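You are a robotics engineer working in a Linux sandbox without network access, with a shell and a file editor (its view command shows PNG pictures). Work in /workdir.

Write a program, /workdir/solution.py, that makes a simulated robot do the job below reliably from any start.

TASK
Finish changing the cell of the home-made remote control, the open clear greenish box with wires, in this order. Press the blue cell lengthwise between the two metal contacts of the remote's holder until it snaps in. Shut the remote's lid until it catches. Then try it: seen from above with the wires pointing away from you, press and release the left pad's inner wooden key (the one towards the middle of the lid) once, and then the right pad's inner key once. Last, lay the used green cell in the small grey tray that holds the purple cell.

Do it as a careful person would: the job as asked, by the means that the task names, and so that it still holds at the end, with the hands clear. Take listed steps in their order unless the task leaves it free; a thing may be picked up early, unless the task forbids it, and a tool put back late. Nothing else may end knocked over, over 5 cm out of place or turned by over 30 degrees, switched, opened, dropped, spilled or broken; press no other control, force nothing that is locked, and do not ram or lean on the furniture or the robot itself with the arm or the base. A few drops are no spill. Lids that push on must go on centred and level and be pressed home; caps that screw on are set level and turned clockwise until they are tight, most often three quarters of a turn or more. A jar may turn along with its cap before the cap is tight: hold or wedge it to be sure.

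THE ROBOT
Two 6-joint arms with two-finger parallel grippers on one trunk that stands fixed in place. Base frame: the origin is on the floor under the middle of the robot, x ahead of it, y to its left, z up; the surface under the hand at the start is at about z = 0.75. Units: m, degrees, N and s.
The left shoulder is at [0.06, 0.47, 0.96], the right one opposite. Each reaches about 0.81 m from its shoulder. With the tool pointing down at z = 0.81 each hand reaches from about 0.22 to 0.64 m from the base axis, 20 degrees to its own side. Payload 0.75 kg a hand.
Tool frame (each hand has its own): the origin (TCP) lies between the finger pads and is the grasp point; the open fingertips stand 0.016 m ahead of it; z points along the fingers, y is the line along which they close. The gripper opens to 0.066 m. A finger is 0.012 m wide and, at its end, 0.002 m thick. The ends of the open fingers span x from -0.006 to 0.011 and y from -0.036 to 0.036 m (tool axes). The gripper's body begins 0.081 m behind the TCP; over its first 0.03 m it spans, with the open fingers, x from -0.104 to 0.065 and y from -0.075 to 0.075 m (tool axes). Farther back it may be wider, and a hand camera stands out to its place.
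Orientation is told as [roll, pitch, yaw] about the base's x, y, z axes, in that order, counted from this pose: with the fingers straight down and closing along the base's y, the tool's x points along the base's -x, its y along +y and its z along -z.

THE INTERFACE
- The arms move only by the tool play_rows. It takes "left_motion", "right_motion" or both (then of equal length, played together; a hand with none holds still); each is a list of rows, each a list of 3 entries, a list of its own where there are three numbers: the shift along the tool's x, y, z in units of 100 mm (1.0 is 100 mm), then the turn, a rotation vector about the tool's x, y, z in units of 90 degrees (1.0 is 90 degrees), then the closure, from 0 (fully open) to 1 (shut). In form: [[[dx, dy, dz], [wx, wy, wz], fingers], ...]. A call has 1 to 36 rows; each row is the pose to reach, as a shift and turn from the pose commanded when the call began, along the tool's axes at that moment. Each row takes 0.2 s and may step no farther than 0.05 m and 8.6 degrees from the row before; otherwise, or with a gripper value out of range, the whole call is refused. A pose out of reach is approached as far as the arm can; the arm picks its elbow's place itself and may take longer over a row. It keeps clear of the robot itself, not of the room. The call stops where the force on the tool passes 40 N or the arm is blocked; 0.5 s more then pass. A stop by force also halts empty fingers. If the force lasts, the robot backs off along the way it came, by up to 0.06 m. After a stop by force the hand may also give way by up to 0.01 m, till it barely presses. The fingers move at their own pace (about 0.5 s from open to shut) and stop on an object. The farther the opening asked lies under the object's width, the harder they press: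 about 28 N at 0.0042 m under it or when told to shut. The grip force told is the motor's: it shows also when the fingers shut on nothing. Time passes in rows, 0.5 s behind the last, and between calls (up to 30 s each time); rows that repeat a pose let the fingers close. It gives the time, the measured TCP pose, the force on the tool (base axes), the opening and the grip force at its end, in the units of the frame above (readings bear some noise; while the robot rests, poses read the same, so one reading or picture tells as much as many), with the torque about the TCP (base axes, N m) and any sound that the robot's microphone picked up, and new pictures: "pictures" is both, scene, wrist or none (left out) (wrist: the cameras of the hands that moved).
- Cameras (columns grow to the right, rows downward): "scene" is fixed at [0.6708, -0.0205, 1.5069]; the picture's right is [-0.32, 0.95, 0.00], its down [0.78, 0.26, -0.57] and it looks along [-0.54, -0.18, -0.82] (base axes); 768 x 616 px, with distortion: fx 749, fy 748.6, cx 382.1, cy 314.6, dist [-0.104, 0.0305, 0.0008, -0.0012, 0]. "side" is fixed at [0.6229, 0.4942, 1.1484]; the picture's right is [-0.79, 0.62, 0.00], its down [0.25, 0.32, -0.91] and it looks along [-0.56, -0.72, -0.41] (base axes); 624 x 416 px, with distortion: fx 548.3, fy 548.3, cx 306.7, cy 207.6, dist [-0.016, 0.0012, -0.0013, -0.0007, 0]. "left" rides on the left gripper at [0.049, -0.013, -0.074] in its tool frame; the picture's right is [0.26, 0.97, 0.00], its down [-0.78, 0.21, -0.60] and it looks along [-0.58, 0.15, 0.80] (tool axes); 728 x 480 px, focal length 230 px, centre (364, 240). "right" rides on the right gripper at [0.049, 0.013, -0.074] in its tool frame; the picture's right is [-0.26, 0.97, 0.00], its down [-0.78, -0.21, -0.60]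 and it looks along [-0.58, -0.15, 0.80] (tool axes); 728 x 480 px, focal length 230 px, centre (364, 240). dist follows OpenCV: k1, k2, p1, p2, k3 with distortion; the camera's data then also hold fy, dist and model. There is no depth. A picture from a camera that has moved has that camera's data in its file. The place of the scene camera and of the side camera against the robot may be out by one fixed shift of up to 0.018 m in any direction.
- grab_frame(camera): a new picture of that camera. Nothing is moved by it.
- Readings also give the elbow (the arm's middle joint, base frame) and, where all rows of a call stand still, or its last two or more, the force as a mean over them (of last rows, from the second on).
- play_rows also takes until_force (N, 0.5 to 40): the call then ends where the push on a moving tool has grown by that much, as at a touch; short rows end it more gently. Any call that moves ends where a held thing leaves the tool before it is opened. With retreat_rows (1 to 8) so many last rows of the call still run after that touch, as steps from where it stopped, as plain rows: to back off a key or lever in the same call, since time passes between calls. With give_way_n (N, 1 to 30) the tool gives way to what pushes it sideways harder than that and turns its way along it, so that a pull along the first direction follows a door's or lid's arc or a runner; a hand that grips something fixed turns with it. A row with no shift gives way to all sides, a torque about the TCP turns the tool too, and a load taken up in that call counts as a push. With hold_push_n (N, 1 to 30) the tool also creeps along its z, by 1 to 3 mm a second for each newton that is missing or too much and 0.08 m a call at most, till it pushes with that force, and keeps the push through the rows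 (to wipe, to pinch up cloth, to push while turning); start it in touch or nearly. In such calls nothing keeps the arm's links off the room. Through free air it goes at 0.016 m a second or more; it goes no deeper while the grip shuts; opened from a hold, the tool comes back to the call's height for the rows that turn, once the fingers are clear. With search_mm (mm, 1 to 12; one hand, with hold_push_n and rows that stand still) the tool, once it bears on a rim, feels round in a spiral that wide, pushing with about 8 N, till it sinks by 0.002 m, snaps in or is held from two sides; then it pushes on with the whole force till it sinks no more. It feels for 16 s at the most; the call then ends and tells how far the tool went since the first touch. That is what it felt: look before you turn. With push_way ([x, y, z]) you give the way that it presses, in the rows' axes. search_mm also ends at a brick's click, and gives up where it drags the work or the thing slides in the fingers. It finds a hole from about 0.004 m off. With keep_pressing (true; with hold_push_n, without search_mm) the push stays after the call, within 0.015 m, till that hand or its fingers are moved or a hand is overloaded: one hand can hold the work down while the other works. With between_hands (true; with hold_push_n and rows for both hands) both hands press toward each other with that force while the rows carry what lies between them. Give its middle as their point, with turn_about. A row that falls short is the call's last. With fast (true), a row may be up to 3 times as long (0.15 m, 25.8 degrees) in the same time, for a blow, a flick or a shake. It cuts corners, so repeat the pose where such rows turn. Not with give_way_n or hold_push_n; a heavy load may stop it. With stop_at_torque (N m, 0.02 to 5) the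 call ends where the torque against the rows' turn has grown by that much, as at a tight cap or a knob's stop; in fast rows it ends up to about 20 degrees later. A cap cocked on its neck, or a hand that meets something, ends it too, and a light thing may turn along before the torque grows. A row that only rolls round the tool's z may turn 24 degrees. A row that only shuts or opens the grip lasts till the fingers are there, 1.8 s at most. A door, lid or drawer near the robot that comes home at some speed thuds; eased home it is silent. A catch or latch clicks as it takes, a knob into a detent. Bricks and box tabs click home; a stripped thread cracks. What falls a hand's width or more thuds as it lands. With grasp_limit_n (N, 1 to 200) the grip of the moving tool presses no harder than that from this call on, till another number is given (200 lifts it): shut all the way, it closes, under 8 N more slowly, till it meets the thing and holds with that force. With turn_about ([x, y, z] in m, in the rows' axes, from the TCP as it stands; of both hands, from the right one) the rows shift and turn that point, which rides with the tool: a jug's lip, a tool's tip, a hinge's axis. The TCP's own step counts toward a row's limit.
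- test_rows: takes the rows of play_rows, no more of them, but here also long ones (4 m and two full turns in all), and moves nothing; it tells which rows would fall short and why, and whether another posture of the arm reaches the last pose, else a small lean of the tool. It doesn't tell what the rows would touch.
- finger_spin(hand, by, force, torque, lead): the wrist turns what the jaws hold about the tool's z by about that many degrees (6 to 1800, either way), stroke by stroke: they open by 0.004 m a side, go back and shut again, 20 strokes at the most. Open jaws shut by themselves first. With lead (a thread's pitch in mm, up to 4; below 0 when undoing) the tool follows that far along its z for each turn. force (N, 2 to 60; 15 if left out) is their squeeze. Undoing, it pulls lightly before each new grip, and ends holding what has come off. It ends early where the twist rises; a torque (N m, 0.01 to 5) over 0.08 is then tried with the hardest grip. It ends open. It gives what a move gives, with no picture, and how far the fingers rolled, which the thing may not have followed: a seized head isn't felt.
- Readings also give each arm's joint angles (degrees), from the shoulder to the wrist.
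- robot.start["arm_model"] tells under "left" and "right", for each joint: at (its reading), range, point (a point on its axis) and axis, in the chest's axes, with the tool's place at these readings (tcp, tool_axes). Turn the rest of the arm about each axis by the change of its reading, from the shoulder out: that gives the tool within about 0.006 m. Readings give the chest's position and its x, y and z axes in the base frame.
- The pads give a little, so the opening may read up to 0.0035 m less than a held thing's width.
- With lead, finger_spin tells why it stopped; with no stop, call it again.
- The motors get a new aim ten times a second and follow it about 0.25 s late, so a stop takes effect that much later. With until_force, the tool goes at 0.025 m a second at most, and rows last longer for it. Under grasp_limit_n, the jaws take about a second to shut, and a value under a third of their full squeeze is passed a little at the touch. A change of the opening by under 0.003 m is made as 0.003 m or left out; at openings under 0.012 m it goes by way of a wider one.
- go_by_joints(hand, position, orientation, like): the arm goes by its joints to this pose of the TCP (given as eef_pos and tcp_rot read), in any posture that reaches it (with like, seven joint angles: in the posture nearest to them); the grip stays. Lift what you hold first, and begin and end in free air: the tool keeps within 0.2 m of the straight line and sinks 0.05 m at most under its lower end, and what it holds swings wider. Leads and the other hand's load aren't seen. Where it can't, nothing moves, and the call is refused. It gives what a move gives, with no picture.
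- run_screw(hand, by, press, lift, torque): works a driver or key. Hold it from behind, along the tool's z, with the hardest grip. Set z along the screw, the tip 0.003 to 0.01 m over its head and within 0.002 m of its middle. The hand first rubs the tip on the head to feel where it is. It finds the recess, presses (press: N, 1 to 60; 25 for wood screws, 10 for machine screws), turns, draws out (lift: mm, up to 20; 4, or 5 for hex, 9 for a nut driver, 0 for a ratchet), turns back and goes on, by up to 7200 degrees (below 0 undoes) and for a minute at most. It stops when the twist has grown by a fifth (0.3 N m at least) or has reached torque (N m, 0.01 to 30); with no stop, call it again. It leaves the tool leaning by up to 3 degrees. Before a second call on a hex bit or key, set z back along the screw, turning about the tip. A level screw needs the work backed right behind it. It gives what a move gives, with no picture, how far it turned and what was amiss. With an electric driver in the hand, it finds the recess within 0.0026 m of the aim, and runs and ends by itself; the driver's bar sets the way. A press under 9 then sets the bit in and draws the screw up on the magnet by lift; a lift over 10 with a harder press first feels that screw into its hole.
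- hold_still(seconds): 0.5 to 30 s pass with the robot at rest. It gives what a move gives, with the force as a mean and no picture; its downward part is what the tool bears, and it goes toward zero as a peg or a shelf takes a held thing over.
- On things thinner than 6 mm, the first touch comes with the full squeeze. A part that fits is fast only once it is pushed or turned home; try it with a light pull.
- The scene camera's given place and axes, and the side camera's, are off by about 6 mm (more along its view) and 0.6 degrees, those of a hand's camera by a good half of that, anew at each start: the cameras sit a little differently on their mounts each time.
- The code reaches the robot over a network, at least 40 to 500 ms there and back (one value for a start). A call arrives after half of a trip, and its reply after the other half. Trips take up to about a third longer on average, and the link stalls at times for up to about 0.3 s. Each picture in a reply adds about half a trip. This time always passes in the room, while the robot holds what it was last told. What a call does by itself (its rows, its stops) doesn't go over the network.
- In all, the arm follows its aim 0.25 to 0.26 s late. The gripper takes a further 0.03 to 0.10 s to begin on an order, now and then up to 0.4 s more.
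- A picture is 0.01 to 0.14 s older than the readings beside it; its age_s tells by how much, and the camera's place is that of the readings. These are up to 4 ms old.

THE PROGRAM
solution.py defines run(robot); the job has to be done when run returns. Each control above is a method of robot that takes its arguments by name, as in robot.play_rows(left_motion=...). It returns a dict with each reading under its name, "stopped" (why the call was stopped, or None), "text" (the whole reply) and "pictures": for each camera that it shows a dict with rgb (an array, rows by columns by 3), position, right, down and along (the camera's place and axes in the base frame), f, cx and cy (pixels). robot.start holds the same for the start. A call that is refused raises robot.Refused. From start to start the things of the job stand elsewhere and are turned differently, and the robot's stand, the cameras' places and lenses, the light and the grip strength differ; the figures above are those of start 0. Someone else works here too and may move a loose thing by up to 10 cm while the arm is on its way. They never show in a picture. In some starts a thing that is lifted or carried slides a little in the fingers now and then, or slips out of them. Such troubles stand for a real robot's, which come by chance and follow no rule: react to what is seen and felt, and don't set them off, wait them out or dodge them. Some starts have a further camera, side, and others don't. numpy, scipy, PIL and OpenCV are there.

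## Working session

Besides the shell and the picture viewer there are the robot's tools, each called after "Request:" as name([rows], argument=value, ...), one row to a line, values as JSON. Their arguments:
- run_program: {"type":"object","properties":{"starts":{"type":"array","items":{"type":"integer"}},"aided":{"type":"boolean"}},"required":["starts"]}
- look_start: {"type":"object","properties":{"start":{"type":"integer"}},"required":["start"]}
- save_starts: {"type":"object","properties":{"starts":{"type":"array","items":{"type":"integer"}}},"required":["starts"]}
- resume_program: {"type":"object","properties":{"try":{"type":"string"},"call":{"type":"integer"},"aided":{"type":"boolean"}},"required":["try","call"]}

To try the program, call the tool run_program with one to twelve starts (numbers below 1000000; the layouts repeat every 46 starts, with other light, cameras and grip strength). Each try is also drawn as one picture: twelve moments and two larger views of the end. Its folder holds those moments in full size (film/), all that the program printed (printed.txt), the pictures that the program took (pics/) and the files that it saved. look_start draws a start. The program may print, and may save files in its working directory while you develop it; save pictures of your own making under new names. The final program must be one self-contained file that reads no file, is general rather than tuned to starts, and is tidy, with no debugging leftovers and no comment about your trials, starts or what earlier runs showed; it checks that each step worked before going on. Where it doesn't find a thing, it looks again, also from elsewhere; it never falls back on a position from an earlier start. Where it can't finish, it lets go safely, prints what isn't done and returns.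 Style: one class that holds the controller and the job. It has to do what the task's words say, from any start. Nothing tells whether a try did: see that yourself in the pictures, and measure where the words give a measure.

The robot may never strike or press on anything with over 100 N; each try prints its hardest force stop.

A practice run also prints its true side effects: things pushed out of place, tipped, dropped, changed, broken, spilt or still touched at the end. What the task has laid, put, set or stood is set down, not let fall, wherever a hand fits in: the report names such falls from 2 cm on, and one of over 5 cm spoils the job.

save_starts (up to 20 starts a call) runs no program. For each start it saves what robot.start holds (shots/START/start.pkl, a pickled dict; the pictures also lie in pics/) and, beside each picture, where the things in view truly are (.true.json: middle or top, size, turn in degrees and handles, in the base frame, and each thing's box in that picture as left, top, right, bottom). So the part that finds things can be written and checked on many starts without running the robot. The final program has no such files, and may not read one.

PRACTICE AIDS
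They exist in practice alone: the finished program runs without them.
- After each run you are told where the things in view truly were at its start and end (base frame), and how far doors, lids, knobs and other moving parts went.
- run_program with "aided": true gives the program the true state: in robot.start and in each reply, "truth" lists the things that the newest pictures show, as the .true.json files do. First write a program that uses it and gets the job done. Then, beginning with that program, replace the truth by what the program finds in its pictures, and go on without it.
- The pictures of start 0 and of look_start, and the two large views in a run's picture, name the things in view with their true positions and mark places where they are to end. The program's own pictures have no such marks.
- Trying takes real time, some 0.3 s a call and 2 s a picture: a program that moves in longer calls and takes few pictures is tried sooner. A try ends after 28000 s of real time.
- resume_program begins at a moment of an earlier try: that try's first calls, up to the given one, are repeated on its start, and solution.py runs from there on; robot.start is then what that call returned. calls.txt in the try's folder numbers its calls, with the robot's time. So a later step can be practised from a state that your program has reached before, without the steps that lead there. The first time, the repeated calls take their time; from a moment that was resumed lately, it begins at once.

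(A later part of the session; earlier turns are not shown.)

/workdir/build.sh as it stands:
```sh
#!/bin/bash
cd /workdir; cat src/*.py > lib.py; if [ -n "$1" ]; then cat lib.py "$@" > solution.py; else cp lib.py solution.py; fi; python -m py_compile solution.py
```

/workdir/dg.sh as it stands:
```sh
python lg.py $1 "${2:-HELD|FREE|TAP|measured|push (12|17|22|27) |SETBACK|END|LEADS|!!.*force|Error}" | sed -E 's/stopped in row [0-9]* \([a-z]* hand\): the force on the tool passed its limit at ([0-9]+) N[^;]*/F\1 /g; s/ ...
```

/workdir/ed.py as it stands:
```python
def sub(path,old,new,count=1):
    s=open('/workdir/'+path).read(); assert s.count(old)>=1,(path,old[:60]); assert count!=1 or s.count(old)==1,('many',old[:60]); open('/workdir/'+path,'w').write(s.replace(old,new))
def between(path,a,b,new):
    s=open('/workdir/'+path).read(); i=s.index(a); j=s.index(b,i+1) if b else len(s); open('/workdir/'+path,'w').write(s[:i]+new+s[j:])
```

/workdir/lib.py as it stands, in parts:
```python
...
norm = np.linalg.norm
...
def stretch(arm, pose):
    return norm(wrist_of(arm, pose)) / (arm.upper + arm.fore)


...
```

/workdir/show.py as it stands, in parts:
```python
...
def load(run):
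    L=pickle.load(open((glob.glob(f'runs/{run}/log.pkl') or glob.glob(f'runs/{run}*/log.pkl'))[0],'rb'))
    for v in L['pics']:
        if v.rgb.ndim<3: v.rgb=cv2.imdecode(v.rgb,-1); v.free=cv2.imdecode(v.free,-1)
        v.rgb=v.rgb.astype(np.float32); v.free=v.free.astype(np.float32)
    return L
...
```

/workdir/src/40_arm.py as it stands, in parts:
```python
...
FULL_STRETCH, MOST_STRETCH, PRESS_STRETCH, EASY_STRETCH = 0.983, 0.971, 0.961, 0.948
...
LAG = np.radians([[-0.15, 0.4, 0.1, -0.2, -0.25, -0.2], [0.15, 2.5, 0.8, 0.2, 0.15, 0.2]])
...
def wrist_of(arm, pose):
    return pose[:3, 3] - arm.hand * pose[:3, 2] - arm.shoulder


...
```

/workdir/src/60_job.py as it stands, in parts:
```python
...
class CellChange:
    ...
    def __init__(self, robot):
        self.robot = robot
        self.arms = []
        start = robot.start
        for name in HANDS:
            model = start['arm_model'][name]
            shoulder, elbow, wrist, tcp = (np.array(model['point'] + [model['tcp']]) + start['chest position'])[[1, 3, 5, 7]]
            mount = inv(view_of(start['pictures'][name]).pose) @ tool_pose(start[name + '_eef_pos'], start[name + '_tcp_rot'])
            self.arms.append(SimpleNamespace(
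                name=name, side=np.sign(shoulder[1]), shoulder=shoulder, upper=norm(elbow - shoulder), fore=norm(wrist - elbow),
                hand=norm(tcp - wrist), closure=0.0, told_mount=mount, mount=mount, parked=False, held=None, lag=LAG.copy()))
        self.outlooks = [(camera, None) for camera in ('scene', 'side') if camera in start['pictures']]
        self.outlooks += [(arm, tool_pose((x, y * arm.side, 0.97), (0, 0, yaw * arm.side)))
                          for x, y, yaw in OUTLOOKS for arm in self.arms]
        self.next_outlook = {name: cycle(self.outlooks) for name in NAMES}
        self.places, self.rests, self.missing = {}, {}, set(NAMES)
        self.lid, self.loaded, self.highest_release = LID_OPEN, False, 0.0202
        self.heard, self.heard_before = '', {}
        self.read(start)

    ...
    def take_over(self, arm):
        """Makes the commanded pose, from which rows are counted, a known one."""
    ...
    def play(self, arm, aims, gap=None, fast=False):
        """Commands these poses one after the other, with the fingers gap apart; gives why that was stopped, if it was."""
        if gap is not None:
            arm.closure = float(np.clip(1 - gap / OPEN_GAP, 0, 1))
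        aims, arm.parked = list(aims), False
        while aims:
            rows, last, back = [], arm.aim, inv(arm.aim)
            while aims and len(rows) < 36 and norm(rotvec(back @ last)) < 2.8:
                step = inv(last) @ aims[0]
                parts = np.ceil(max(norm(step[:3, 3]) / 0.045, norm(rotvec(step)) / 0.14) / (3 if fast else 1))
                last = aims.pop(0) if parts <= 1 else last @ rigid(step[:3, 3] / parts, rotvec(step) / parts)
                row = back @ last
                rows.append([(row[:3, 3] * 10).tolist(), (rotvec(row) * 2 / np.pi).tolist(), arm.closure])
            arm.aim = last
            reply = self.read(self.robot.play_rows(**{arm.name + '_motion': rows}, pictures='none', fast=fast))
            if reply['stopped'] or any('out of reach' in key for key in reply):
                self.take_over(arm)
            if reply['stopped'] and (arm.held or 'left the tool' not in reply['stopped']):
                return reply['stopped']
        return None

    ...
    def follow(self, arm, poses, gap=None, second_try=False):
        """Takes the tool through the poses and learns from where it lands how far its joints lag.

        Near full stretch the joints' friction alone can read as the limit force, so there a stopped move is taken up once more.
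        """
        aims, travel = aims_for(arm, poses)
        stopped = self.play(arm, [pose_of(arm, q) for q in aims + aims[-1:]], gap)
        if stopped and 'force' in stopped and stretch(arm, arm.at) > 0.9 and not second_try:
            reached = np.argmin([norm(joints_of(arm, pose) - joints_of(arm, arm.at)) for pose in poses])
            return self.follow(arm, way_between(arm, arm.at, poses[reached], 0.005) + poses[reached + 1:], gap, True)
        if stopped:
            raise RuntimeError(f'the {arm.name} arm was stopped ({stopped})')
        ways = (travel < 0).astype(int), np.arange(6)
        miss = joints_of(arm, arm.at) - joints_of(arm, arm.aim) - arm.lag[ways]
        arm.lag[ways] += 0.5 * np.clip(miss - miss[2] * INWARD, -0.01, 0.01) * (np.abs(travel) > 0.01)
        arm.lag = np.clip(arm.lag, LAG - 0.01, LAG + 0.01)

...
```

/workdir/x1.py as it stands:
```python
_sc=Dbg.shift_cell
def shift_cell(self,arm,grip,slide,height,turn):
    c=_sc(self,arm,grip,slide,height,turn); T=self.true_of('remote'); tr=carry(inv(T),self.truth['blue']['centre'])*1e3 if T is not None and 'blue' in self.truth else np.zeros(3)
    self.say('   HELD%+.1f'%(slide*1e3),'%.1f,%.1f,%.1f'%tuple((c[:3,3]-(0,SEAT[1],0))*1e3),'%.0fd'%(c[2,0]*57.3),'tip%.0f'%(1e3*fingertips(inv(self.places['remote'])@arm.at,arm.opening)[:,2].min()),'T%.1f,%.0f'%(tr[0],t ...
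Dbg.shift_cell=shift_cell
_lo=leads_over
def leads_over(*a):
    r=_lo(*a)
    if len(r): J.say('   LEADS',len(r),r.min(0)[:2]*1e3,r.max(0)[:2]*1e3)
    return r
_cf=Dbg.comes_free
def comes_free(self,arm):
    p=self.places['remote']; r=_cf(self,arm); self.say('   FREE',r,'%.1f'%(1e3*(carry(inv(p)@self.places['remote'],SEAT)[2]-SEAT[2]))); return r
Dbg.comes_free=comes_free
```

```bash
cd /workdir; ./dg.sh 077 'TAP|SETBACK|push|!!.*force|Error' 600; cat lg.py; cat dbg.py | head -120
```

```text
== 077_start167
push 12 '' 0.0 L24 ; push 17 'snap' -0.0 L29 ; push 10 'click' 0 L22 ; TAP [2, 0] L23 F26 gap29 ; TAP [2, 0] L33 F22 gap26
== 077_start168
push 12 'snap' 0.0 L1 ; push 10 '' 0 L15 ; push 16 'click' 0 L4 ; TAP [2, 0] L23 F18 gap24 ; TAP [2, 0] L22 F17 gap21
== 077_start170
SETBACK 28.6 ('the remote is not where it was') ; SETBACK 96.8 ('the blue cell is not where it was') ; push 12 'snap' 0.0 L1 ; push 10 'click' 0 L8 ; TAP [2, 0] L20 F23 gap29 ; TAP [2, 0] L20 F22 gap29 ; SETBACK 327.3 ('the green cell has moved')
== 077_start172
push 12 '' 0.0 L11 ; push 17 'snap' -0.0 L4 ; push 10 'click' 0 L15 ; TAP [2, 0] L20 F18 gap29 ; TAP [2, 0] L24 F18 gap27
== 077_start173
push 12 'snap' 0.0 L5 ; !! 109.7 F40 ; the ; !! 112.8 F40 ; the ; SETBACK 113.8 ('the right arm was stopped (stopped in row 4 (right hand): the force on the tool passed its limit at 40 ; !! 115.2 F40 ; the ; !! 117.8 F40 ; the ; push 10 'click' 0 L10 ; TAP [2, 0] L23 F19 gap24 ; TAP [2, 0] L21 F20 gap24
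== 077_start174
push 12 'snap' 0.0 L3 ; push 10 'click' 0 L7 ; TAP [2, 0] L19 F18 gap29 ; TAP [2, 0] L18 F16 gap29
== 077_start175
push 12 'snap' 0.0 L2 ; push 10 'click' 0 L11 ; TAP [2, 0] L21 F23 gap29 ; TAP [2, 0] L20 F22 gap29
== 077_start176
push 12 'snap' -0.0 L3 ; push 10 'click' 0 L7 ; TAP [2, 0] L20 F18 gap29 ; TAP [2, 0] L19 F17 gap29
== 077_start177
push 12 'snap' 0.0 L7 ; push 10 'click' 0 L10 ; TAP [2, 0] L22 F16 gap24 ; TAP [2, 0] L21 F18 gap24
== 077_start184
push 12 '' 0.0 L4 ; push 17 'snap' -0.0 L4 ; push 10 '' 0 L11 ; push 16 'click' 0 L2 ; TAP [2, 0] L18 F16 gap29 ; TAP [2, 0] L18 F13 gap29
== 077_start185
push 12 '' 0.0 L18 ; push 17 'snap' -0.0 L23 ; push 10 'click' 0 L28 ; TAP [2, 0] L23 F22 gap29 ; TAP [2, 0] L32 F24 gap29
== 077_start187
!! 52.3 F40 ; the c ; !! 55.0 F40 ; the c ; SETBACK 55.9 ('the left arm was stopped (F40 ; push 12 'snap' -0.0 L16 ; push 10 '' 0 L15 ; push 16 'click' 0 L4 ; TAP [2, 0] L21 F24 gap24 ; TAP [2, 0] L23 F25 gap21
import sys,glob,re
# short digest of logs: python lg.py 010 [pattern]
pat=re.compile(sys.argv[2] if len(sys.argv)>2 else r'SETBACK|END|groove|measured|push|plan|NOT FOUND|!!.*(force|block|reach|thud|left)|Error')
for d in sorted(glob.glob(f'runs/{sys.argv[1]}*')):
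    print('==',d[5:]); out=[l.strip()[:130] for l in open(d+'/log.txt') if pat.search(l)]
    print(' ; '.join(re.sub(r'\s+',' ',l) for l in out[:45]))


import pickle,sys,time,traceback,os
np.set_printoptions(precision=1,suppress=True,linewidth=200)
class Dbg(CellChange):
    def __init__(self,robot):
        self.pics=[]; self.calls=[]; self.truth={}; self.f=open('log.txt','w'); self.stack=[]; self.t=0; self.t0=time.time(); self.moving='blue'
        super().__init__(robot); self.note(robot.start)
    @property
    def tag(self): return self.stack[-1] if self.stack else ''
    def say(self,*a): print(*a,file=self.f,flush=True)
    def note(self,reply):
        for t in reply.get('truth') or []:
            n=t['name']
            if n=='lithium cell':
                c=np.array(t['centre']); known={k:norm(c-self.truth[k]['centre']) for k in ('blue','green','purple') if k in self.truth}
                n=next((k for k,d in known.items() if d<0.003),None)
                if n is None and 'purple' not in self.truth and t['tilt']>5 and c[1]>0.03 and abs(t['yaw']+89)<3 and c[2]<0.765: n='purple'
                if n is None: n='blue' if ('blue' not in self.truth and t['yaw']==-90) else 'green' if 'green' not in self.truth else self.moving
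            if 'centre' in t: self.truth[n]=t
    def read(self,reply):
        super().read(reply); self.t=reply['t']
        self.calls.append(dict(tag=self.tag,t=reply['t'],arms={a.name:(a.at,getattr(a,'aim',None),a.opening) for a in self.arms},r={k:v for k,v in reply.items() if k not in('pictures','truth','arm_model')}))
        extra=[k for k in reply if not k.startswith(('left_','right_','chest','arm_model')) and k not in('t','stopped','text','pictures','truth') and 'joints allow' not in k and 'stops so far' not in k]
        if reply.get('stopped') or extra: self.say('  !!',reply['t'],reply.get('stopped'),{k:reply[k] for k in extra})
        return reply
    def grab(self,camera):
        reply=self.robot.grab_frame(camera=camera); self.note(reply); v=view_of(reply['pictures'][camera])
        if reply.get('heard'): self.say('  !! heard at grab',reply['heard'])
        v.cam=camera; v.tag=self.tag; v.truth=dict(self.truth); v.n=len(self.pics); v.found={}; v.lid=self.lid; v.loaded=self.loaded; v.known={k:p for k,p in self.places.items() if k not in self.missing}; v.t=self.t
        for a in self.arms:
            if a.name==camera: v.mount=a.mount; v.opening=a.opening; v.held=a.held and dict(vars(a.held))
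        self.pics.append(v)
        if len(self.pics)>3: self.pack(len(self.pics)-4)
        return v
    def pack(self,n):
        v=self.pics[n]
        if v.rgb.ndim==3: self.pics[n]=SimpleNamespace(**{**vars(v),'rgb':cv2.imencode('.png',v.rgb.astype(np.uint8))[1],'free':cv2.imencode('.png',v.free.astype(np.uint8))[1]})
    def follow(self,arm,goals,*a,**k):
        super().follow(arm,goals,*a,**k); g=goals[-1]; e=(arm.at[:3,3]-g[:3,3])*1e3
        if norm(e)>3 or VERBOSE or self.tag in('insert',): self.say('     move',arm.name,self.t,len(goals),'err',e,'str %.3f'%stretch(arm,g),'lean %.0f'%np.degrees(np.arccos(-g[2,2])))
    def true_of(self,name):
        t=self.truth.get({'remote':'remote control','tray':'cell tray'}.get(name,name))
        if t is None: return None
        return rigid(t['centre'] if name in HUES else [*t['centre'][:2],t['foot_top_z'][0]],[0,0,np.radians(t['yaw'])])
    def find(self,view,name):
        known=None if name in self.missing else self.places[name]; t0=time.time(); del SCORES[:]; ok=super().find(view,name); o=f'   {view.n} {view.cam} {name} {SCORES[:1]+SCORES[1:][-1:]} {time.time()-t0:.1f}s'
        if not ok: self.say(o,'NOT FOUND'); return ok
        P=view.found[name]=self.places[name]; T=self.true_of(name)
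        if known is not None: o+=f' d{(P[:3,3]-known[:3,3])*1e3}'
        else: o+=f' at{P[:3,3]*1e3}'
        if T is not None and (known is None or norm(P[:3,3]-T[:3,3])>.025): o+=f' vs true{(P[:3,3]-T[:3,3])*1e3}'
        if hasattr(view,'tool'):
            o+=f' tip{carry(inv(P)@view.tool,TIP)*1e3}'
            h=next(a.held for a in self.arms if a.name==view.cam)
            if h and name not in HUES:
                C=inv(P)@view.tool@h.cell; o+=f' cell{C[:3,3]*1e3} {C[1:3,0]*57.3}'
                if T is not None and h.colour in self.truth: o+=f" true{carry(inv(T),self.truth[h.colour]['centre'])*1e3}"
        if name=='remote' and T is not None and 'remote control lid' in self.truth: o+=f" lid {self.truth['remote control lid']['now']:.0f} rc {np.round(T[:2,3]*1e3).astype(int)} {self.truth['remote control']['yaw']:.0f}"
        self.say(o); return ok
    def check_grip(self,arm,view):
        self.moving=arm.held.colour; del SCORES[:]; super().check_grip(arm,view); c=view.inhand=arm.held.cell
        if VERBOSE or len(SCORES)>1 or self.tag=='pick': self.say('     held',view.n,SCORES,arm.opening,(c[:3,3]-TIP)*1e3,'%.1f'%(c[2,0]*57.3),'taken',(arm.held.taken[:3,3]-TIP)*1e3,'%.1f'%(arm.held.taken[2,0]*57.3))
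    def cell_in(self,arm,colour,name):
        C=super().cell_in(arm,colour,name); T=self.true_of(name)
        self.say('   cell_in',C[:3,3]*1e3,C[:3,0]*57.3,*(('true',carry(inv(T),self.truth[colour]['centre'])*1e3,self.truth[colour]['tilt']) if T is not None and colour in self.truth else ())); return C
    def measure_cell(self,arm):
        C=super().measure_cell(arm); self.say('   measured',SCORES[-1],C[:3,3]*1e3,C[:3,0]*57.3); return C
    def push(self,arm,contact,force,shove=0):
        h=super().push(arm,contact,force,shove); self.say('   push',force,repr(h),shove,'lean %.0f'%np.degrees(np.arccos(-contact[2,2]))); return h
    def rock(self,arm,poses,force):
        e=len(self.heard); n=len(self.calls); super().rock(arm,poses,force); c=[(c['r'].get('heard') or '').count('click') for c in self.calls[n:]]
        r=self.calls[n]; self.say('   TAP',c,'lean %.0f'%np.degrees(np.arccos(-poses[0][2,2])),'F%.0f'%norm(r['r'][arm.name+'_force']),'gap%.0f'%(arm.opening*1e3))
    def pick(self,colour,costs):
        i,k=np.unravel_index(costs.argmin(),costs.shape); g=GRIPS[k]; self.moving=colour
        c,r=easiest_roll(self.arms[i],self.places[colour],g,PICK_GAP,self.obstacles())
        self.say('   plan',HANDS[i],'total %.1f here %.1f'%(costs.min(),c),'side',np.sign(g[0,0]),'off %.0f pitch %.0f roll %.0f'%(carry(g,TIP)[0]*1e3,g[0,2]*57.3,r*57.3))
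        return super().pick(colour,costs)
    def attempt(self,step):
        def logged():
            try: return step()
            except Exception as e:
                self.say('SETBACK',self.t,repr(e))
                if not isinstance(e,RuntimeError): self.say(traceback.format_exc())
                raise
        return super().attempt(logged)
    def save(self):
        for n in range(len(self.pics)): self.pack(n)
        pickle.dump(dict(pics=self.pics,calls=self.calls,arms=self.arms),open('log.pkl','wb'))
VERBOSE=False
SCORES=[]
def _spy(f):
    def g(*a,**k):
        r=f(*a,**k); SCORES.append(round(float(r[1]),2)); return r
    return g
align,search,fit_cell=_spy(align),_spy(search),_spy(fit_cell)
def _wrap(name):
    inner=getattr(Dbg,name)
    def method(self,*a,**k):
        self.stack.append(name); self.say(' '*(len(self.stack)-1)+name,*[x if isinstance(x,(str,int,float)) else x.name for x in a if isinstance(x,(str,int,float,SimpleNamespace))],'t=%.0f/%.0f'%(self.t,time.time()-self.t0))
        try: return inner(self,*a,**k)
        finally: self.stack.pop()
    setattr(Dbg,name,method)
for _n in 'pull_lead uncover_cell calibrate survey inspect find_plus_end pick lower insert let_go leave_in_remote set_down press_cell raise_lid swing_lid press_lid try_key recover'.split(): _wrap(_n)
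_gl=groove_lead
def groove_lead(view,cell):
    r=_gl(view,cell); J.say('     groove',view.n,'axis',cell[:2,0],'%.2f'%r); return r
def run(robot):
    global J
    J=Dbg(robot)
    try: main(J) if 'main' in globals() else J.run()
    finally: J.say('END',J.t,round(time.time()-J.t0),len(J.pics)); J.save()
```

```bash
cd /workdir; grep -n -B14 -A22 '!! 109.7' runs/077_start173/log.txt | cut -c1-190; echo ======; grep -n -B12 -A12 '!! 52.3' runs/077_start187/log.txt | cut -c1-190
```

```text
58-   measured 0.97 [  0.2 -22.3  14.1] [57.2 -0.2 -2.6]
59-press_cell 12 t=86/77
60-   27 right remote [0.78] 0.1s d[-2.1  0.7  1.4] tip[-10.6 -23.1  48.8] lid 122 rc [ 479 -104] 162
61-   28 right remote [0.76] 0.1s d[-0.1 -0.1  0.1] tip[ -8.8 -22.9  37. ] lid 122 rc [ 479 -104] 162
62-   29 right remote [0.74] 0.1s d[-0.2  0.1  0. ] tip[ -8.3 -21.5  27.5] lid 122 rc [ 479 -104] 162
63-  !! 96.9 None {'heard': 'snap'}
64-   push 12 'snap' 0.0 lean 5
65-inspect remote t=97/86
66-   30 right remote [0.85] 0.1s d[ 2.9 -2.   0. ] tip[ 17.1  -2.4 105.4] lid 122 rc [ 480 -103] 162
67-raise_lid right t=100/88
68-   31 right remote [0.82] 0.1s d[-2.8  1.3 -0.8] tip[ -0.7 -61.9 112.5] lid 122 rc [ 480 -103] 162
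69-     move right 105.3 5 err [0.3 3.2 2.2] str 0.970 lean 10
70-   32 right remote [0.76] 0.1s d[-0.8  0.4 -0. ] tip[  2.2 -68.4  82.2] lid 122 rc [ 480 -103] 162
71-   33 right remote [0.71] 0.1s d[-0.9  0.8  0.9] tip[  1.4 -71.3  42.9] lid 122 rc [ 480 -103] 162
72:  !! 109.7 stopped in row 3 (right hand): the force on the tool passed its limit at 40 N (the readings are from after the stop); the commanded pose is now the measured one {'stopped in ro
73-  !! 112.8 stopped in row 4 (right hand): the force on the tool passed its limit at 40 N (the readings are from after the stop); the commanded pose is now the measured one {'stopped in ro
74-SETBACK 113.8 RuntimeError('the right arm was stopped (stopped in row 4 (right hand): the force on the tool passed its limit at 40 N (the readings are from after the stop); the commanded 
75-recover t=114/100
76-  !! 115.2 stopped in row 4 (right hand): the force on the tool passed its limit at 40 N (the readings are from after the stop); the commanded pose is now the measured one {'stopped in ro
77-  !! 117.8 stopped in row 4 (right hand): the force on the tool passed its limit at 40 N (the readings are from after the stop); the commanded pose is now the measured one {'stopped in ro
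78-recover t=119/104
79-     move right 121.0 5 err [ 0.1 -0.7 -4.6] str 0.947 lean 12
80-inspect remote t=121/106
81-   34 right remote [0.85] 0.1s d[ -0.6 -12.1  -0.1] tip[ 17.7 -12.9 103.8] lid 120 rc [ 475 -113] 162
82-raise_lid right t=122/108
83-   35 right remote [0.83] 0.1s d[-2.4  1.4 -0.8] tip[ -2.  -58.1 110.2] lid 120 rc [ 475 -113] 162
84-   36 right remote [0.78] 0.2s d[-1.   0.1  0.1] tip[  3.3 -65.9  80. ] lid 120 rc [ 475 -113] 162
85-   37 right remote [0.71] 0.1s d[-0.5  0.7  0.8] tip[  1.6 -72.   45.1] lid 120 rc [ 475 -113] 162
86-swing_lid right t=143/125
87-   38 right remote [0.85] 0.1s d[ 0.7 -5.6 -0.6] tip[  5.3 -31.5 104.4] lid 87 rc [ 474 -117] 162
88-   39 right remote [0.69] 0.1s d[0.4 0.8 0.4] tip[  1.6 -32.2  73.3] lid 75 rc [ 474 -117] 162
89-   40 right remote [0.75] 0.1s d[ 0.9 -0.7  1. ] tip[ 0.2  0.9 63.8] lid 48 rc [ 474 -117] 162
90-   41 right remote [0.72] 0.1s d[-0.2  0.   0.5] tip[ 1.6 17.5 37.6] lid 20 rc [ 474 -117] 162
91-press_lid right 10 t=158/141
92-   42 right remote [0.56] 0.1s d[-0.4 -0.7  2.9] tip[ 4.3 29.8 54.8] lid 20 rc [ 474 -117] 162
93-   43 right remote [0.59] 0.1s d[ 0.2 -0.1  0.1] tip[ 3.1 26.5 41.8] lid 20 rc [ 474 -117] 162
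94-   44 right remote [0.64] 0.1s d[-0.1  0.1  0.6] tip[ 1.9 26.3 29.8] lid 17 rc [ 474 -117] 162
======
14-     move left 29.0 10 err [2.3 0.4 3.4] str 0.566 lean 0
15-   6 scene blue [0.91, 0.28] 0.1s at[345.5 -78.  757.4] vs true[-4.5 -8.   0.4]
16-   7 right blue [0.73, 0.52] 0.2s d[ 5.9 13.7 -4.5] tip[ 33.   -7.6 102. ]
17-find_plus_end right t=34/26
18-     groove 7 axis [ 0. -1.] 0.21
19-pick blue t=34/27
20-   plan left total 1.2 here 0.3 side -1.0 off 1 pitch 12 roll 0
21-     move right 38.2 15 err [-0.4 -1.3  4.7] str 0.566 lean 0
22-   8 left blue [0.89] 0.0s d[ 2.3 -3.7 -3.7] tip[-15.   -1.1  99.7]
23-   9 left blue [0.89] 0.0s d[-0.   0.   2.4] tip[-0.1  1.6 42.2]
24-   10 left blue [0.87] 0.0s d[-0.4  0.4  2.7] tip[ 3.9  1.1 13.3]
25-   11 left blue [0.75] 0.0s d[ 0.1 -0.5  0.7] tip[ 0.   2.7 -3.6]
26:  !! 52.3 stopped in row 5 (left hand): the force on the tool passed its limit at 40 N (the readings are from after the stop); the commanded pose is now the measured one {'stopped in row 
27-  !! 55.0 stopped in row 7 (left hand): the force on the tool passed its limit at 40 N (the readings are from after the stop); the commanded pose is now the measured one {'stopped in row 
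28-SETBACK 55.9 RuntimeError('the left arm was stopped (stopped in row 7 (left hand): the force on the tool passed its limit at 40 N (the readings are from after the stop); the commanded pos
29-recover t=56/40
30- set_down left t=56/40
31-     move left 57.5 3 err [ -0.4   3.4 -12.9] str 0.957 lean 8
32-     move left 59.0 2 err [ -0.3   3.3 -10.3] str 0.954 lean 12
33-     held 12 [0.62, 1.0] 0.0125 [ 2.8 -0.3 -7.4] 9.4 taken [ 2.8 -0.3 -7.4] 9.4
34-     move left 61.0 3 err [-1.6  1.5 -3.7] str 0.952 lean 12
35-  let_go left 0.023 t=63/46
36-     move left 66.2 3 err [-0.6  2.2 -6.7] str 0.950 lean 13
37-inspect remote t=70/49
38-     move left 74.3 16 err [-0.7  2.7  1.2] str 0.947 lean 7
```

```bash
cd /workdir; cat src/40_arm.py; cat > q3.py <<'E'
import pickle,sys,numpy as np
from lib import *
np.set_printoptions(precision=1,suppress=True,linewidth=200)
d=pickle.load(open(f'runs/{sys.argv[1]}/log.pkl','rb')); t0,t1=map(float,sys.argv[3:5]); h=sys.argv[2]
arm=[a for a in d['arms'] if a.name==h][0]
for c in d['calls']:
    if t0<=c['t']<=t1:
        at,aim,op=c['arms'][h]; r=c['r']
        print(c['tag'],c['t'],'str %.3f'%stretch(arm,at),'pos',at[:3,3]*1e3,'F',np.array(r[h+'_force']),'q',np.array(r[h+'_joint angles']),(r['stopped'] or '')[:18])
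E
python q3.py 077_start173 right 100 143; echo; python q3.py 077_start187 left 45 64
```

```text
# ---------------------------------------------------------------- arms

HANDS = ('left', 'right')
DOWN = np.diag([-1.0, 1.0, -1.0])
WRIST_TO_TOOL = np.array([[0, 0, 1.0], [0, 1, 0], [-1, 0, 0]])
FULL_STRETCH, MOST_STRETCH, PRESS_STRETCH, EASY_STRETCH = 0.983, 0.971, 0.961, 0.948
STRETCH_STEP, MOST_ROLL = 0.0022, 2.95
STIFFNESS = np.array([250.0, 246.0, 700.0, 115.0, 115.0, 115.0])
# How far friction keeps each joint behind its command, as the joint's angle grows and as it falls.
LAG = np.radians([[-0.15, 0.4, 0.1, -0.2, -0.25, -0.2], [0.15, 2.5, 0.8, 0.2, 0.15, 0.2]])
SHOULDER, INWARD = np.eye(6)[1], np.array([0, -0.5, 1, 0, -0.5, 0])


def tool_pose(position, angles):
    pose = rigid(position)
    pose[:3, :3] = Rotation.from_euler('xyz', angles, degrees=True).as_matrix() @ DOWN
    return pose


def wrist_of(arm, pose):
    return pose[:3, 3] - arm.hand * pose[:3, 2] - arm.shoulder


def stretch(arm, pose):
    return norm(wrist_of(arm, pose)) / (arm.upper + arm.fore)


def joints_of(arm, pose):
    """Waist, shoulder, elbow and the three wrist angles for a tool pose."""
    x, y, z = wrist_of(arm, pose)
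    bend = np.arccos(np.clip((x * x + y * y + z * z - arm.upper ** 2 - arm.fore ** 2) / (2 * arm.upper * arm.fore), -1, 1))
    waist = np.arctan2(y, x)
    pitch = np.arctan2(-z, np.hypot(x, y)) - np.arctan2(arm.fore * np.sin(bend), arm.upper + arm.fore * np.cos(bend))
    w = (rigid(turn=(0, 0, waist)) @ rigid(turn=(0, pitch + bend, 0)))[:3, :3].T @ pose[:3, :3] @ WRIST_TO_TOOL.T
    return np.array([waist, pitch, bend, np.arctan2(w[1, 0], -w[2, 0]), np.arccos(w[0, 0]), np.arctan2(w[0, 1], w[0, 2])])


def pose_of(arm, q):
    pose = rigid(arm.shoulder, (0, 0, q[0])) @ rigid(turn=(0, q[1], 0)) @ rigid((arm.upper, 0, 0), (0, q[2], 0))
    pose = pose @ rigid((arm.fore, 0, 0), (q[3], 0, 0)) @ rigid(turn=(0, q[4], 0)) @ rigid((arm.hand, 0, 0), (q[5], 0, 0))
    pose[:3, :3] = pose[:3, :3] @ WRIST_TO_TOOL
    return pose


def give_of(arm, q, force):
    """How far the joints must be commanded past q for the fingertips to push with this force."""
    tip = carry(pose_of(arm, q), TIP)
    jacobian = np.array([carry(pose_of(arm, q + 1e-5 * step), TIP) - tip for step in np.eye(6)]) / 1e-5
    return jacobian @ force / STIFFNESS


def leaned(arm, pose, most=MOST_STRETCH, least=0.0, about=TIP):
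    """The pose, leaned about a point of the tool till the arm's stretch lies between least and most."""
    about = carry(pose, about)
    for _ in range(14):
        excess = stretch(arm, pose) - np.clip(stretch(arm, pose), least, most)
        if abs(excess) < 1e-6:
            break
        pose = turned(pose, np.clip(3 * excess, -0.08, 0.08) * unit(np.cross(pose[:3, 2], wrist_of(arm, pose))), about)
    return pose


def reachable(arm, pose, most=EASY_STRETCH, about=TIP):
    """The pose, leaned and rolled back as far as the arm needs."""
    pose = leaned(arm, pose, most, about=about)
    roll = joints_of(arm, pose)[5]
    allowed = roll if abs(roll) < MOST_ROLL else np.copysign(MOST_ROLL, joints_of(arm, arm.at)[5])
    return pose @ rigid(turn=(0, 0, allowed - roll))


def tip_at(point, across, along=(0, 0, -1)):
    """The tool pose with its fingertips at point, pointing along, and with its camera on the side across."""
    return frame(point, along, across) @ rigid(-TIP)


def way_between(arm, start, goal, pace):
    """Poses along the straight way, with the wrist's roll kept inside its range."""
    roll = joints_of(arm, start)[5], joints_of(arm, goal)[5]
    count = int(max(norm(goal[:3, 3] - start[:3, 3]) / pace, abs(roll[1] - roll[0]) / 0.11,
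                    norm(rotvec(inv(start) @ goal)) / 0.11)) + 1
    most = max(MOST_STRETCH, stretch(arm, start), stretch(arm, goal)) + 1e-6
    poses = []
    for share in np.arange(1, count + 1) / count:
        between = start + share * (goal - start)
        pose = leaned(arm, frame(between[:3, 3], between[:3, 2], (-1, 0, 0)), most)
        poses.append(pose @ rigid(turn=(0, 0, roll[0] + share * (roll[1] - roll[0]) - joints_of(arm, pose)[5])))
    return poses


def way_through(arm, start, goals, pace):
    poses = [start]
    for goal in goals:
        poses += way_between(arm, poses[-1], goal, pace)
    return poses[1:]


def joint_way(arm, start, end, pace):
    """Poses on the way from one set of joint angles to another."""
    count = int(max(norm(pose_of(arm, end)[:3, 3] - pose_of(arm, start)[:3, 3]) / pace, np.abs(end - start).max() / 0.1)) + 1
    return [pose_of(arm, start + share * (end - start)) for share in np.arange(1, count + 1) / count]


def fine_way(arm, start, goal, span, pace, slack=0.002):
    """A short way that ends with the shoulder going down and the elbow opening, since the hand lands surely only then.

    For that the tool leans a little, if the stretch is near span already. A rise of the shoulder up to slack is left out.
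    """
    onward = min(stretch(arm, start) + STRETCH_STEP, FULL_STRETCH)
    span = onward if abs(span - onward) < 0.012 else span
    start, end = joints_of(arm, start), joints_of(arm, leaned(arm, goal, span, span))
    if end[1] > start[1] - slack:
        return joint_way(arm, start, np.where(SHOULDER, np.maximum(start, end), end), pace)
    above = end - 0.014 * SHOULDER + 0.012 * INWARD
    return joint_way(arm, start, above, pace) + joint_way(arm, above, end, pace / 2)


def lag_of(arm):
    """How far the joints trail their command; what exceeds the elbow's friction is only noise in the command's reach."""
    lag = joints_of(arm, arm.at) - joints_of(arm, arm.aim)
    return lag + (np.clip(lag[2], *arm.lag[:, 2]) - lag[2]) * INWARD


def aims_for(arm, poses):
    """Joint commands that take the tool through the poses, each joint led by the lag that it shows in its direction.

    Also gives how far each joint has gone since it last turned back.
    """
    q, lag = joints_of(arm, arm.at), lag_of(arm)
    travel, aims = np.zeros(6), []
    for pose in poses:
        step = joints_of(arm, pose) - q
        wanted = np.where(np.abs(step) > 6e-4, np.where(step > 0, *arm.lag), lag)
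        if abs(wanted[1] - lag[1]) > 0.015:
            aims.append(q - wanted)
        travel = np.where(travel * step > 0, travel + step, step)
        q, lag = q + step, wanted
        aims.append(q - lag)
    return aims, travel


inspect 100.4 str 0.935 pos [470.8 -96.2 871.9] F [21.4 19.4 -3.3] q [42.3 46.8  0.  52.8  0.  80.3 62.1] 
raise_lid 102.8 str 0.968 pos [502.9 -48.  878.5] F [-26.1 -23.6  -2.9] q [42.3 53.2  0.  40.2  4.2 76.1 61.3] 
raise_lid 105.3 str 0.973 pos [502.  -40.7 848.9] F [-10.8  -9.9   2.9] q [42.8 57.1  0.  38.1  4.5 75.3 61.9] 
raise_lid 107.8 str 0.976 pos [503.6 -37.5 810.3] F [-16.1 -17.4   1.7] q [42.9 61.7  0.  36.4  4.5 73.2 61.5] 
raise_lid 109.7 str 0.972 pos [501.1 -38.  808.9] F [-16.2 -15.6  -0.7] q [42.9 60.8  0.  38.5  4.8 72.1 61.4] stopped in row 3 (
raise_lid 110.8 str 0.972 pos [500.9 -38.2 805.8] F [-1.6 -1.7  3.7] q [42.9 61.2  0.  38.4  4.8 71.9 61.4] 
raise_lid 112.8 str 0.972 pos [501.6 -39.4 809.2] F [-6.9 -6.3  0. ] q [42.7 60.7  0.  38.6  5.2 72.2 61.4] stopped in row 4 (
raise_lid 113.8 str 0.968 pos [498.6 -42.4 800.4] F [-14.  -12.3   2.7] q [42.7 60.7  0.  40.2  5.2 71.4 61.4] 
recover 115.2 str 0.966 pos [497.9 -44.2 812.7] F [-22.1 -20.2   0.2] q [42.6 59.   0.  41.2  5.1 71.9 61.4] stopped in row 4 (
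recover 116.2 str 0.965 pos [497.  -44.7 808. ] F [-5.5 -4.4  3.4] q [42.6 59.4  0.  41.4  5.1 71.7 61.4] 
recover 117.8 str 0.963 pos [496.9 -45.1 818.3] F [-9.1 -9.4  1.6] q [42.6 58.   0.  42.3  5.3 71.7 61.2] stopped in row 4 (
recover 118.8 str 0.963 pos [496.3 -45.6 814.2] F [-3.5 -3.   3.6] q [42.6 58.3  0.  42.4  5.3 71.5 61.2] 
recover 121.0 str 0.948 pos [493.5 -55.5 865.4] F [21.3 20.5 -3.5] q [42.1 50.2  0.  48.3  5.2 71.6 60.9] 
inspect 122.4 str 0.931 pos [467.8 -95.5 870.4] F [22.5 21.9 -3.1] q [42.6 46.3  0.  54.   0.  79.5 62.4] 
raise_lid 124.6 str 0.951 pos [498.  -61.4 876.1] F [-22.9 -21.3  -1.7] q [41.6 49.7  0.  47.2  4.5 73.4 60.5] 
raise_lid 126.9 str 0.954 pos [495.2 -52.4 846.4] F [-22.4 -20.6   1.2] q [42.4 53.3  0.  46.1  4.4 71.8 61.2] 
raise_lid 129.4 str 0.957 pos [498.4 -46.9 812.5] F [-10.   -9.2   2.3] q [42.5 57.2  0.  45.   4.8 68.8 61.1] 
raise_lid 131.3 str 0.955 pos [498.  -46.2 813.6] F [28.1 26.9 -4.1] q [42.5 56.9  0.  45.4  5.1 68.4 61. ] 
raise_lid 132.9 str 0.946 pos [495.2 -51.3 816.4] F [24.  22.2 -4.6] q [42.3 54.7  0.  49.1  5.1 66.7 60.7] 
raise_lid 134.5 str 0.936 pos [491.9 -57.9 818.4] F [25.6 24.2 -4.2] q [42.  52.8  0.  52.4  5.4 65.5 59.7] 
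raise_lid 136.1 str 0.924 pos [491.7 -66.7 818.7] F [25.2 23.6 -3.9] q [41.4 51.   0.  56.   5.4 63.6 58.9] 
raise_lid 137.5 str 0.916 pos [489.1 -72.9 818.2] F [23.7 22.5 -4.5] q [41.  49.7  0.  58.5  5.8 62.6 58.4] 
raise_lid 139.1 str 0.904 pos [487.1 -80.4 817.2] F [22.  19.9 -4.3] q [40.6 48.1  0.  61.9  5.9 60.6 57.7] 
raise_lid 140.6 str 0.903 pos [487.1 -80.5 817.6] F [ 9.9  9.6 -6.7] q [40.6 48.   0.  62.   5.9 60.6 57.7] 
raise_lid 142.6 str 0.905 pos [482.8 -89.3 870.4] F [ 4.9  4.5 -6.7] q [40.2 42.5  0.  61.7  5.7 66.8 57.8] 

pick 45.5 str 0.969 pos [353.5 -73.1 809.6] F [-15.9  32.2   1.3] q [ 60.5  60.2   0.   39.5   3.7  71.2 -30. ] 
pick 47.4 str 0.974 pos [352.8 -75.5 782.9] F [-17.6  32.1   2.4] q [ 60.5  63.9   0.   37.4   4.1  70.4 -30.6] 
pick 49.1 str 0.977 pos [354.2 -70.6 767.5] F [-11.4  22.2   3.6] q [ 60.7  66.1   0.   35.8   2.5  71.4 -29.6] 
pick 50.8 str 0.977 pos [354.  -70.7 767.3] F [-7.5 13.   4. ] q [ 60.7  66.1   0.   35.8   2.4  71.4 -29.5] 
pick 52.3 str 0.971 pos [354.5 -65.  775.1] F [-17.2  31.9   2.2] q [ 60.4  63.9   0.   38.6   2.3  71.1 -29.9] stopped in row 5 (
pick 53.1 str 0.972 pos [354.1 -64.2 770.8] F [ 2.1 -5.6  3.9] q [ 60.4  64.4   0.   38.3   2.3  71.3 -29.8] 
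pick 55.0 str 0.968 pos [353.9 -64.4 782.6] F [-13.2  23.4   2.1] q [ 60.4  62.4   0.   40.2   2.6  70.6 -29.9] stopped in row 7 (
pick 55.9 str 0.968 pos [353.6 -63.  777.8] F [-0.4  0.2  3.1] q [ 60.4  62.8   0.   40.2   2.6  70.6 -29.9] 
set_down 57.5 str 0.959 pos [352.5 -56.2 790.9] F [ 17.8 -33.   -6.6] q [ 60.2  59.6   0.   44.1   2.4  70.1 -30. ] 
set_down 59.0 str 0.954 pos [350.9 -67.5 794.8] F [ 16.6 -31.3  -5.7] q [ 63.3  58.5   0.   46.   -6.   65.9 -25.7] 
set_down 61.0 str 0.953 pos [349.6 -69.3 775.4] F [-8.5 20.   4.9] q [ 63.6  60.2   0.   46.5  -6.4  63.5 -25.2] 
set_down 62.6 str 0.951 pos [350.7 -72.1 765.5] F [  7.2 -17.3   8.3] q [ 63.6  61.    0.   46.9  -6.4  61.1 -25.1] 
```

```bash
cd /workdir; cat > q4.py <<'E'
import pickle,sys,glob,numpy as np
from lib import *
out=[]
for f in sorted(glob.glob('runs/07[1-7]_*/log.pkl')):
    d=pickle.load(open(f,'rb')); o=[]
    for arm in d['arms']:
        h=arm.name; K=[]; prev=None; mx=0
        for c in d['calls']:
            at=c['arms'][h][0]; r=c['r']; q=np.array(r[h+'_joint angles']); mx=max(mx,stretch(arm,at))
            if prev is not None and abs(q[3]-prev[3])>2 and c['tag'] in('inspect','calibrate','','survey') and q[3]<75: K.append(norm(r[h+'_force'])*np.sin(np.radians(q[3])))
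            prev=q
        o.append((np.max(K) if K else 0,mx))
    st=sum(1 for c in d['calls'] if c['r']['stopped'] and 'force' in c['r']['stopped'])
    out.append((max(o[0][0],o[1][0]),f[5:-8],o,st))
for k,n,o,st in sorted(out)[::-1][:24]: print(n,'K %.0f/%.0f'%(o[0][0],o[1][0]),'maxstr %.3f/%.3f'%(o[0][1],o[1][1]),'stops',st)
print([(n,st) for k,n,o,st in out if st]); print(np.percentile([k for k,*_ in out],[0,25,50,75,100]),len(out))
E
python q4.py
```

```text
077_start173 K 20/27 maxstr 0.951/0.976 stops 4
077_start172 K 25/26 maxstr 0.966/0.970 stops 0
071_start261 K 0/26 maxstr 0.854/0.964 stops 0
075_start158 K 25/0 maxstr 0.962/0.908 stops 0
075_start159 K 25/19 maxstr 0.966/0.876 stops 0
075_start162 K 0/25 maxstr 0.876/0.953 stops 0
076_start204 K 25/20 maxstr 0.969/0.937 stops 0
075_start163 K 25/23 maxstr 0.962/0.974 stops 1
071_start215 K 0/25 maxstr 0.844/0.971 stops 0
076_start166 K 25/20 maxstr 0.983/0.938 stops 0
076_start207 K 25/21 maxstr 0.965/0.935 stops 0
074_start144 K 25/18 maxstr 0.972/0.950 stops 0
077_start170 K 24/25 maxstr 0.968/0.952 stops 0
077_start185 K 24/0 maxstr 0.979/0.845 stops 0
076_start209 K 24/18 maxstr 0.963/0.938 stops 0
076_start190 K 24/20 maxstr 0.976/0.938 stops 0
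071_start206 K 0/24 maxstr 0.826/0.977 stops 0
077_start167 K 24/16 maxstr 0.973/0.938 stops 0
071_start99 K 24/0 maxstr 0.971/0.828 stops 0
076_start200 K 24/20 maxstr 0.970/0.938 stops 0
075_start153 K 24/24 maxstr 0.957/0.974 stops 0
074_start139 K 24/0 maxstr 0.972/0.859 stops 0
077_start187 K 24/0 maxstr 0.977/0.831 stops 2
074_start149 K 20/24 maxstr 0.974/0.950 stops 0
[('075_start163', 1), ('077_start173', 4), ('077_start187', 2)]
[ 0.         22.46783235 23.51918205 24.43564585 26.83827723] 57
```

```bash
cd /workdir; cat src/50_plan.py; grep -n "upper" src/*.py | cut -c1-170
```

```text
# ---------------------------------------------------------------- room for the hand, and ways to hold a cell

def lattice(xs, ys, zs):
    return np.stack(np.meshgrid(xs, ys, zs), -1).reshape(-1, 3) / 1000


OPEN_GAP, PICK_GAP, LOOSE_GAP, PRESS_GAP, LEAST_CHANGE = 0.066, 0.023, 0.0159, 0.006, 0.0033
HOVER, CARRY_HEIGHT, GRIP_DEPTH = 0.105, 0.038, 0.0042
IN_SIGHT = mm(30, 0, 58)  # a point of the tool's frame that its camera sees well
GRIPPER = [ConvexHull(corners).equations for corners in (
    *(mm(*hull) for hull in FINGER_HULLS), box_corners(-104, 65, -15, 64, -140, -81), box_corners(25, 75, -15, 27, -95, -55))]
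BODY = np.vstack([box_corners(-104, 65, -75, 75, -111, -81), box_corners(25, 75, -37, 37, -95, -55)])
CARRIED = ConvexHull(box_corners(-30, 40, -15, 1, 4, 20)).equations
PLATFORM = lattice([200], np.arange(-400, 401, 12), [800, 830])
BOX_POINTS = np.vstack([lattice(np.linspace(-49, 48, 14), [-3, 9, 21, 33], [15]), lattice([-49, 48], [-37, -29, -21, -12], [14])])
LID_POINTS = np.vstack([lattice(np.linspace(-49, 48, 14), np.linspace(-30, 33, 9), [14, 20]),
                        *(lattice(key[:2], key[2:], [26]) for key in KEYS)])
GRIPS = [rigid((offset, 0, 0), (0, pitch, 0)) @ tip_at((0, 0, -GRIP_DEPTH), (side, 0, 0))
         for side in (1, -1) for offset in mm(0, -10, 10) for pitch in np.radians(range(-28, 29, 4))]
ROLLS = np.radians(range(-30, 31, 5))


def clearance(pose, gap, obstacles, hulls=GRIPPER):
    """About the least distance between the hand and the points."""
    points = (obstacles - pose[:3, 3]) @ pose[:3, :3]
    points[:, 1] = np.abs(points[:, 1]) - gap / 2
    return min((points @ hull[:, :3].T + hull[:, 3]).max(1).min() for hull in hulls)


def overreach(arm, pose):
    return (max(0, stretch(arm, pose) - 0.95) / 0.014) ** 2


def strain(arm, pose):
    """Nothing for a pose well within the arm's range, and about one where it nears the end of its length or roll."""
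    return overreach(arm, pose) + (max(0, abs(joints_of(arm, pose)[5]) - 2.5) / 0.15) ** 2


def holding(place, grip, roll):
    """The tool's pose for a grip on a cell at place, with the hand rolled about the cell."""
    return place @ rigid(turn=(roll, 0, 0)) @ grip


def easiest_roll(arm, place, grip, gap, obstacles):
    """How awkward a grip on a cell at place is at its best, and the roll for that."""
    best = (np.inf, 0.0)
    for roll in sorted(ROLLS, key=abs):
        pose = holding(place, grip, roll)
        cost = (roll / 0.3) ** 2 + (grip[0, 2] / 0.4) ** 2 + (carry(grip, TIP)[0] / 0.012) ** 2
        cost += strain(arm, pose) if cost < best[0] else 0
        cost += (max(0, 0.009 - clearance(pose, gap, obstacles)) / 0.005) ** 2 if cost < best[0] else 0
        best = min(best, (cost, roll))
    return best


def fingertips(pose, gap):
    return carry(pose, np.vstack([finger_points(FINGER_HULLS[0][:4], gap, side) for side in (1, -1)]))


def lowest_tip(pose, gap):
    """The lowest corner of the fingertips, or the middle of several that are about as low."""
    corners = fingertips(pose, gap)
    weights = np.exp((corners[:, 2].min() - corners[:, 2]) / 0.001)
    return weights @ corners / weights.sum()


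def braced(key, brace, side, height, lean):
    """The tool's pose in the remote with one finger on the lid at key + brace and the other that high over the lid at key.

    The hand leans about the line through both fingertips.
    """
    line = unit((0, 0, height) - brace)
    pose = rigid(turn=lean * line) @ frame((0, 0, 0), line[2] * line - (0, 0, 1), np.cross(brace, (0, 0, side)))
    return rigid(key + 1.04 * brace - lowest_tip(pose, norm(brace))) @ pose


def rocking(arm, place, key, brace, side):
    """Braced poses that lower the free finger onto the key. The hand leans away from the shoulder as far as its reach
    needs, and more at first, so that the shoulder never has to rise."""
    outward = np.sign(np.cross(place[:3, :3] @ brace, arm.shoulder - place[:3, 3])[2])
    poses, lean, shoulder = [], 0.21, np.inf
    for height in np.linspace(0.0015, 0.0085, 7):
        for lean in np.arange(lean, 0.85, 0.004):
            pose = braced(key, brace, side, height, outward * lean)
            if stretch(arm, place @ pose) < PRESS_STRETCH and joints_of(arm, place @ pose)[1] < shoulder - 0.001:
                break
        poses, shoulder = [pose] + poses, joints_of(arm, place @ pose)[1]
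    return poses


def easiest_rocking(arm, place, key):
    """The fingers' gap and the poses in the remote that press a key with little lean and well clear of the other keys."""
    tops = [lattice(np.linspace(*top[:2], 6), np.linspace(*top[2:], 6), [26]) for top in KEYS]
    others = np.vstack(sorted(tops, key=lambda top: norm(top.mean(0) - key))[1:])

    def cost(option):
        gap, poses = option
        first, last = place @ poses[0], place @ poses[-1]
        near = max(0, 0.006 - min(clearance(pose, gap, others) for pose in poses[:5]))
        low = max(0, TABLE + 0.04 - carry(first, BODY)[:, 2].min())
        turn = abs(joints_of(arm, first)[5] - joints_of(arm, arm.at)[5])
        awkward = (norm(first[:2, 2]) / 0.4) ** 2 + strain(arm, first) + strain(arm, last) + 0.05 * turn
        return awkward + (near / 0.003) ** 2 + (low / 0.015) ** 2

    braces = np.array(BRACES) * (-np.sign(key[0]), 1, 1)
    return min(((norm(brace), rocking(arm, place, key, brace, side)) for brace in braces for side in (1, -1)), key=cost)


def over_rails(hand, gap):
    """How far a hand (remote's frame) may still sink before its fingers meet the holder's rails."""
    return fingertips(hand, gap)[:, 2].min() - TIP_FLOOR


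def detours(start, end, centre):
    """Ways from start to end, all as complex numbers, that keep at a distance from centre."""
    start, end = start - centre, end - centre
    turn = np.angle(end / start)
    for sweep in (turn, turn - np.sign(turn) * 2 * np.pi):
        for radius in (0.1, 0.13):
            first, last = (np.arccos(min(1, radius / abs(point))) for point in (start, end))
            angles = np.arange(max(first, 0.45), abs(sweep) - last, 0.45)
            arc = np.minimum(radius, abs(start) * (1 + 0.6 * angles)) * np.exp(1j * (np.angle(start) + np.sign(sweep) * angles))
            yield centre + np.r_[start, arc, end]


def route(arm, goal, gap, obstacles, lid):
    """Goals that lead to goal clear of the obstacles: straight, round the point lid or, last of all, over it."""
    straight = way_between(arm, arm.at, goal, 0.003)
    ways = [[]] + [[rigid((0, 0, lift)) @ straight[int(share * len(straight))] for share in (0.1, 0.9)] for lift in (0.04, 0.09)]
    for spots in detours(*(complex(*point[:2]) for point in (arm.at[:3, 3], goal[:3, 3], lid))):
        lengths = np.cumsum(np.abs(np.diff(spots)))
        poses = [straight[int(length / (lengths[-1] + 1e-6) * len(straight))] for length in lengths[:-1]]
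        ways.append([rigid((spot.real - pose[0, 3], spot.imag - pose[1, 3], 0)) @ pose for spot, pose in zip(spots[1:], poses)])

    def cost(goals):
        poses = np.array(way_through(arm, arm.at, goals, 0.012))
        room = np.array([clearance(pose, gap, obstacles, GRIPPER + [CARRIED] * bool(arm.held)) for pose in poses])
        climb = poses[:, 2, 3].max() - max(arm.at[2, 3], goal[2, 3])
        tight = (np.maximum(0, 0.022 - room) / 0.01) ** 2 + (np.maximum(0, 0.004 - room) / 0.002) ** 2
        lean = norm(poses[:, :2, 2], axis=1).max()
        return tight.sum() + 0.06 * len(poses) + (lean / 0.35) ** 4 + climb * (400 if arm.held else 40)

    return min(([leaned(arm, pose) for pose in way] + [goal] for way in ways), key=cost)


src/40_arm.py:25:    return norm(wrist_of(arm, pose)) / (arm.upper + arm.fore)
src/40_arm.py:31:    bend = np.arccos(np.clip((x * x + y * y + z * z - arm.upper ** 2 - arm.fore ** 2) / (2 * arm.upper * arm.fore), -1, 1))
src/40_arm.py:33:    pitch = np.arctan2(-z, np.hypot(x, y)) - np.arctan2(arm.fore * np.sin(bend), arm.upper + arm.fore * np.cos(bend))
src/40_arm.py:39:    pose = rigid(arm.shoulder, (0, 0, q[0])) @ rigid(turn=(0, q[1], 0)) @ rigid((arm.upper, 0, 0), (0, q[2], 0))
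src/60_job.py:20:                name=name, side=np.sign(shoulder[1]), shoulder=shoulder, upper=norm(elbow - shoulder), fore=norm(wrist - elbow),
```

```bash
cd /workdir; python - <<'E'
from ed import sub
sub('src/40_arm.py',"""    return norm(wrist_of(arm, pose)) / (arm.upper + arm.fore)""","""    return norm(wrist_of(arm, pose)) / (arm.upper + arm.fore) + arm.caution""")
sub('src/60_job.py',"""                hand=norm(tcp - wrist), closure=0.0, told_mount=mount, mount=mount, parked=False, held=None, lag=LAG.copy()))""",
"""                hand=norm(tcp - wrist), told_mount=mount, mount=mount, lag=LAG.copy(), caution=0.0, closure=0.0, parked=False,
                held=None))""")
sub('src/60_job.py',"""        \"\"\"Commands these poses one after the other, with the fingers gap apart; gives why that was stopped, if it was.\"\"\"
""","""        \"\"\"Commands these poses one after the other, with the fingers gap apart; gives why that was stopped, if it was.

        Near full stretch the joints' friction alone can read as the limit force; an arm stopped there is stretched less later.
        \"\"\"
""")
sub('src/60_job.py',"""                self.take_over(arm)
            if reply['stopped'] and (arm.held""","""                self.take_over(arm)
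            if 'force' in (reply['stopped'] or '') and stretch(arm, arm.at) > PRESS_STRETCH:
                arm.caution = min(arm.caution + 0.005, 0.015)
            if reply['stopped'] and (arm.held""")
sub('src/60_job.py',"""        Near full stretch the joints' friction alone can read as the limit force, so there a stopped move is taken up once more.
""","""        A move that is stopped by force near full stretch is taken up once more.
""")
E
./build.sh dbg.py x1.py
```

```text
(no output)
```

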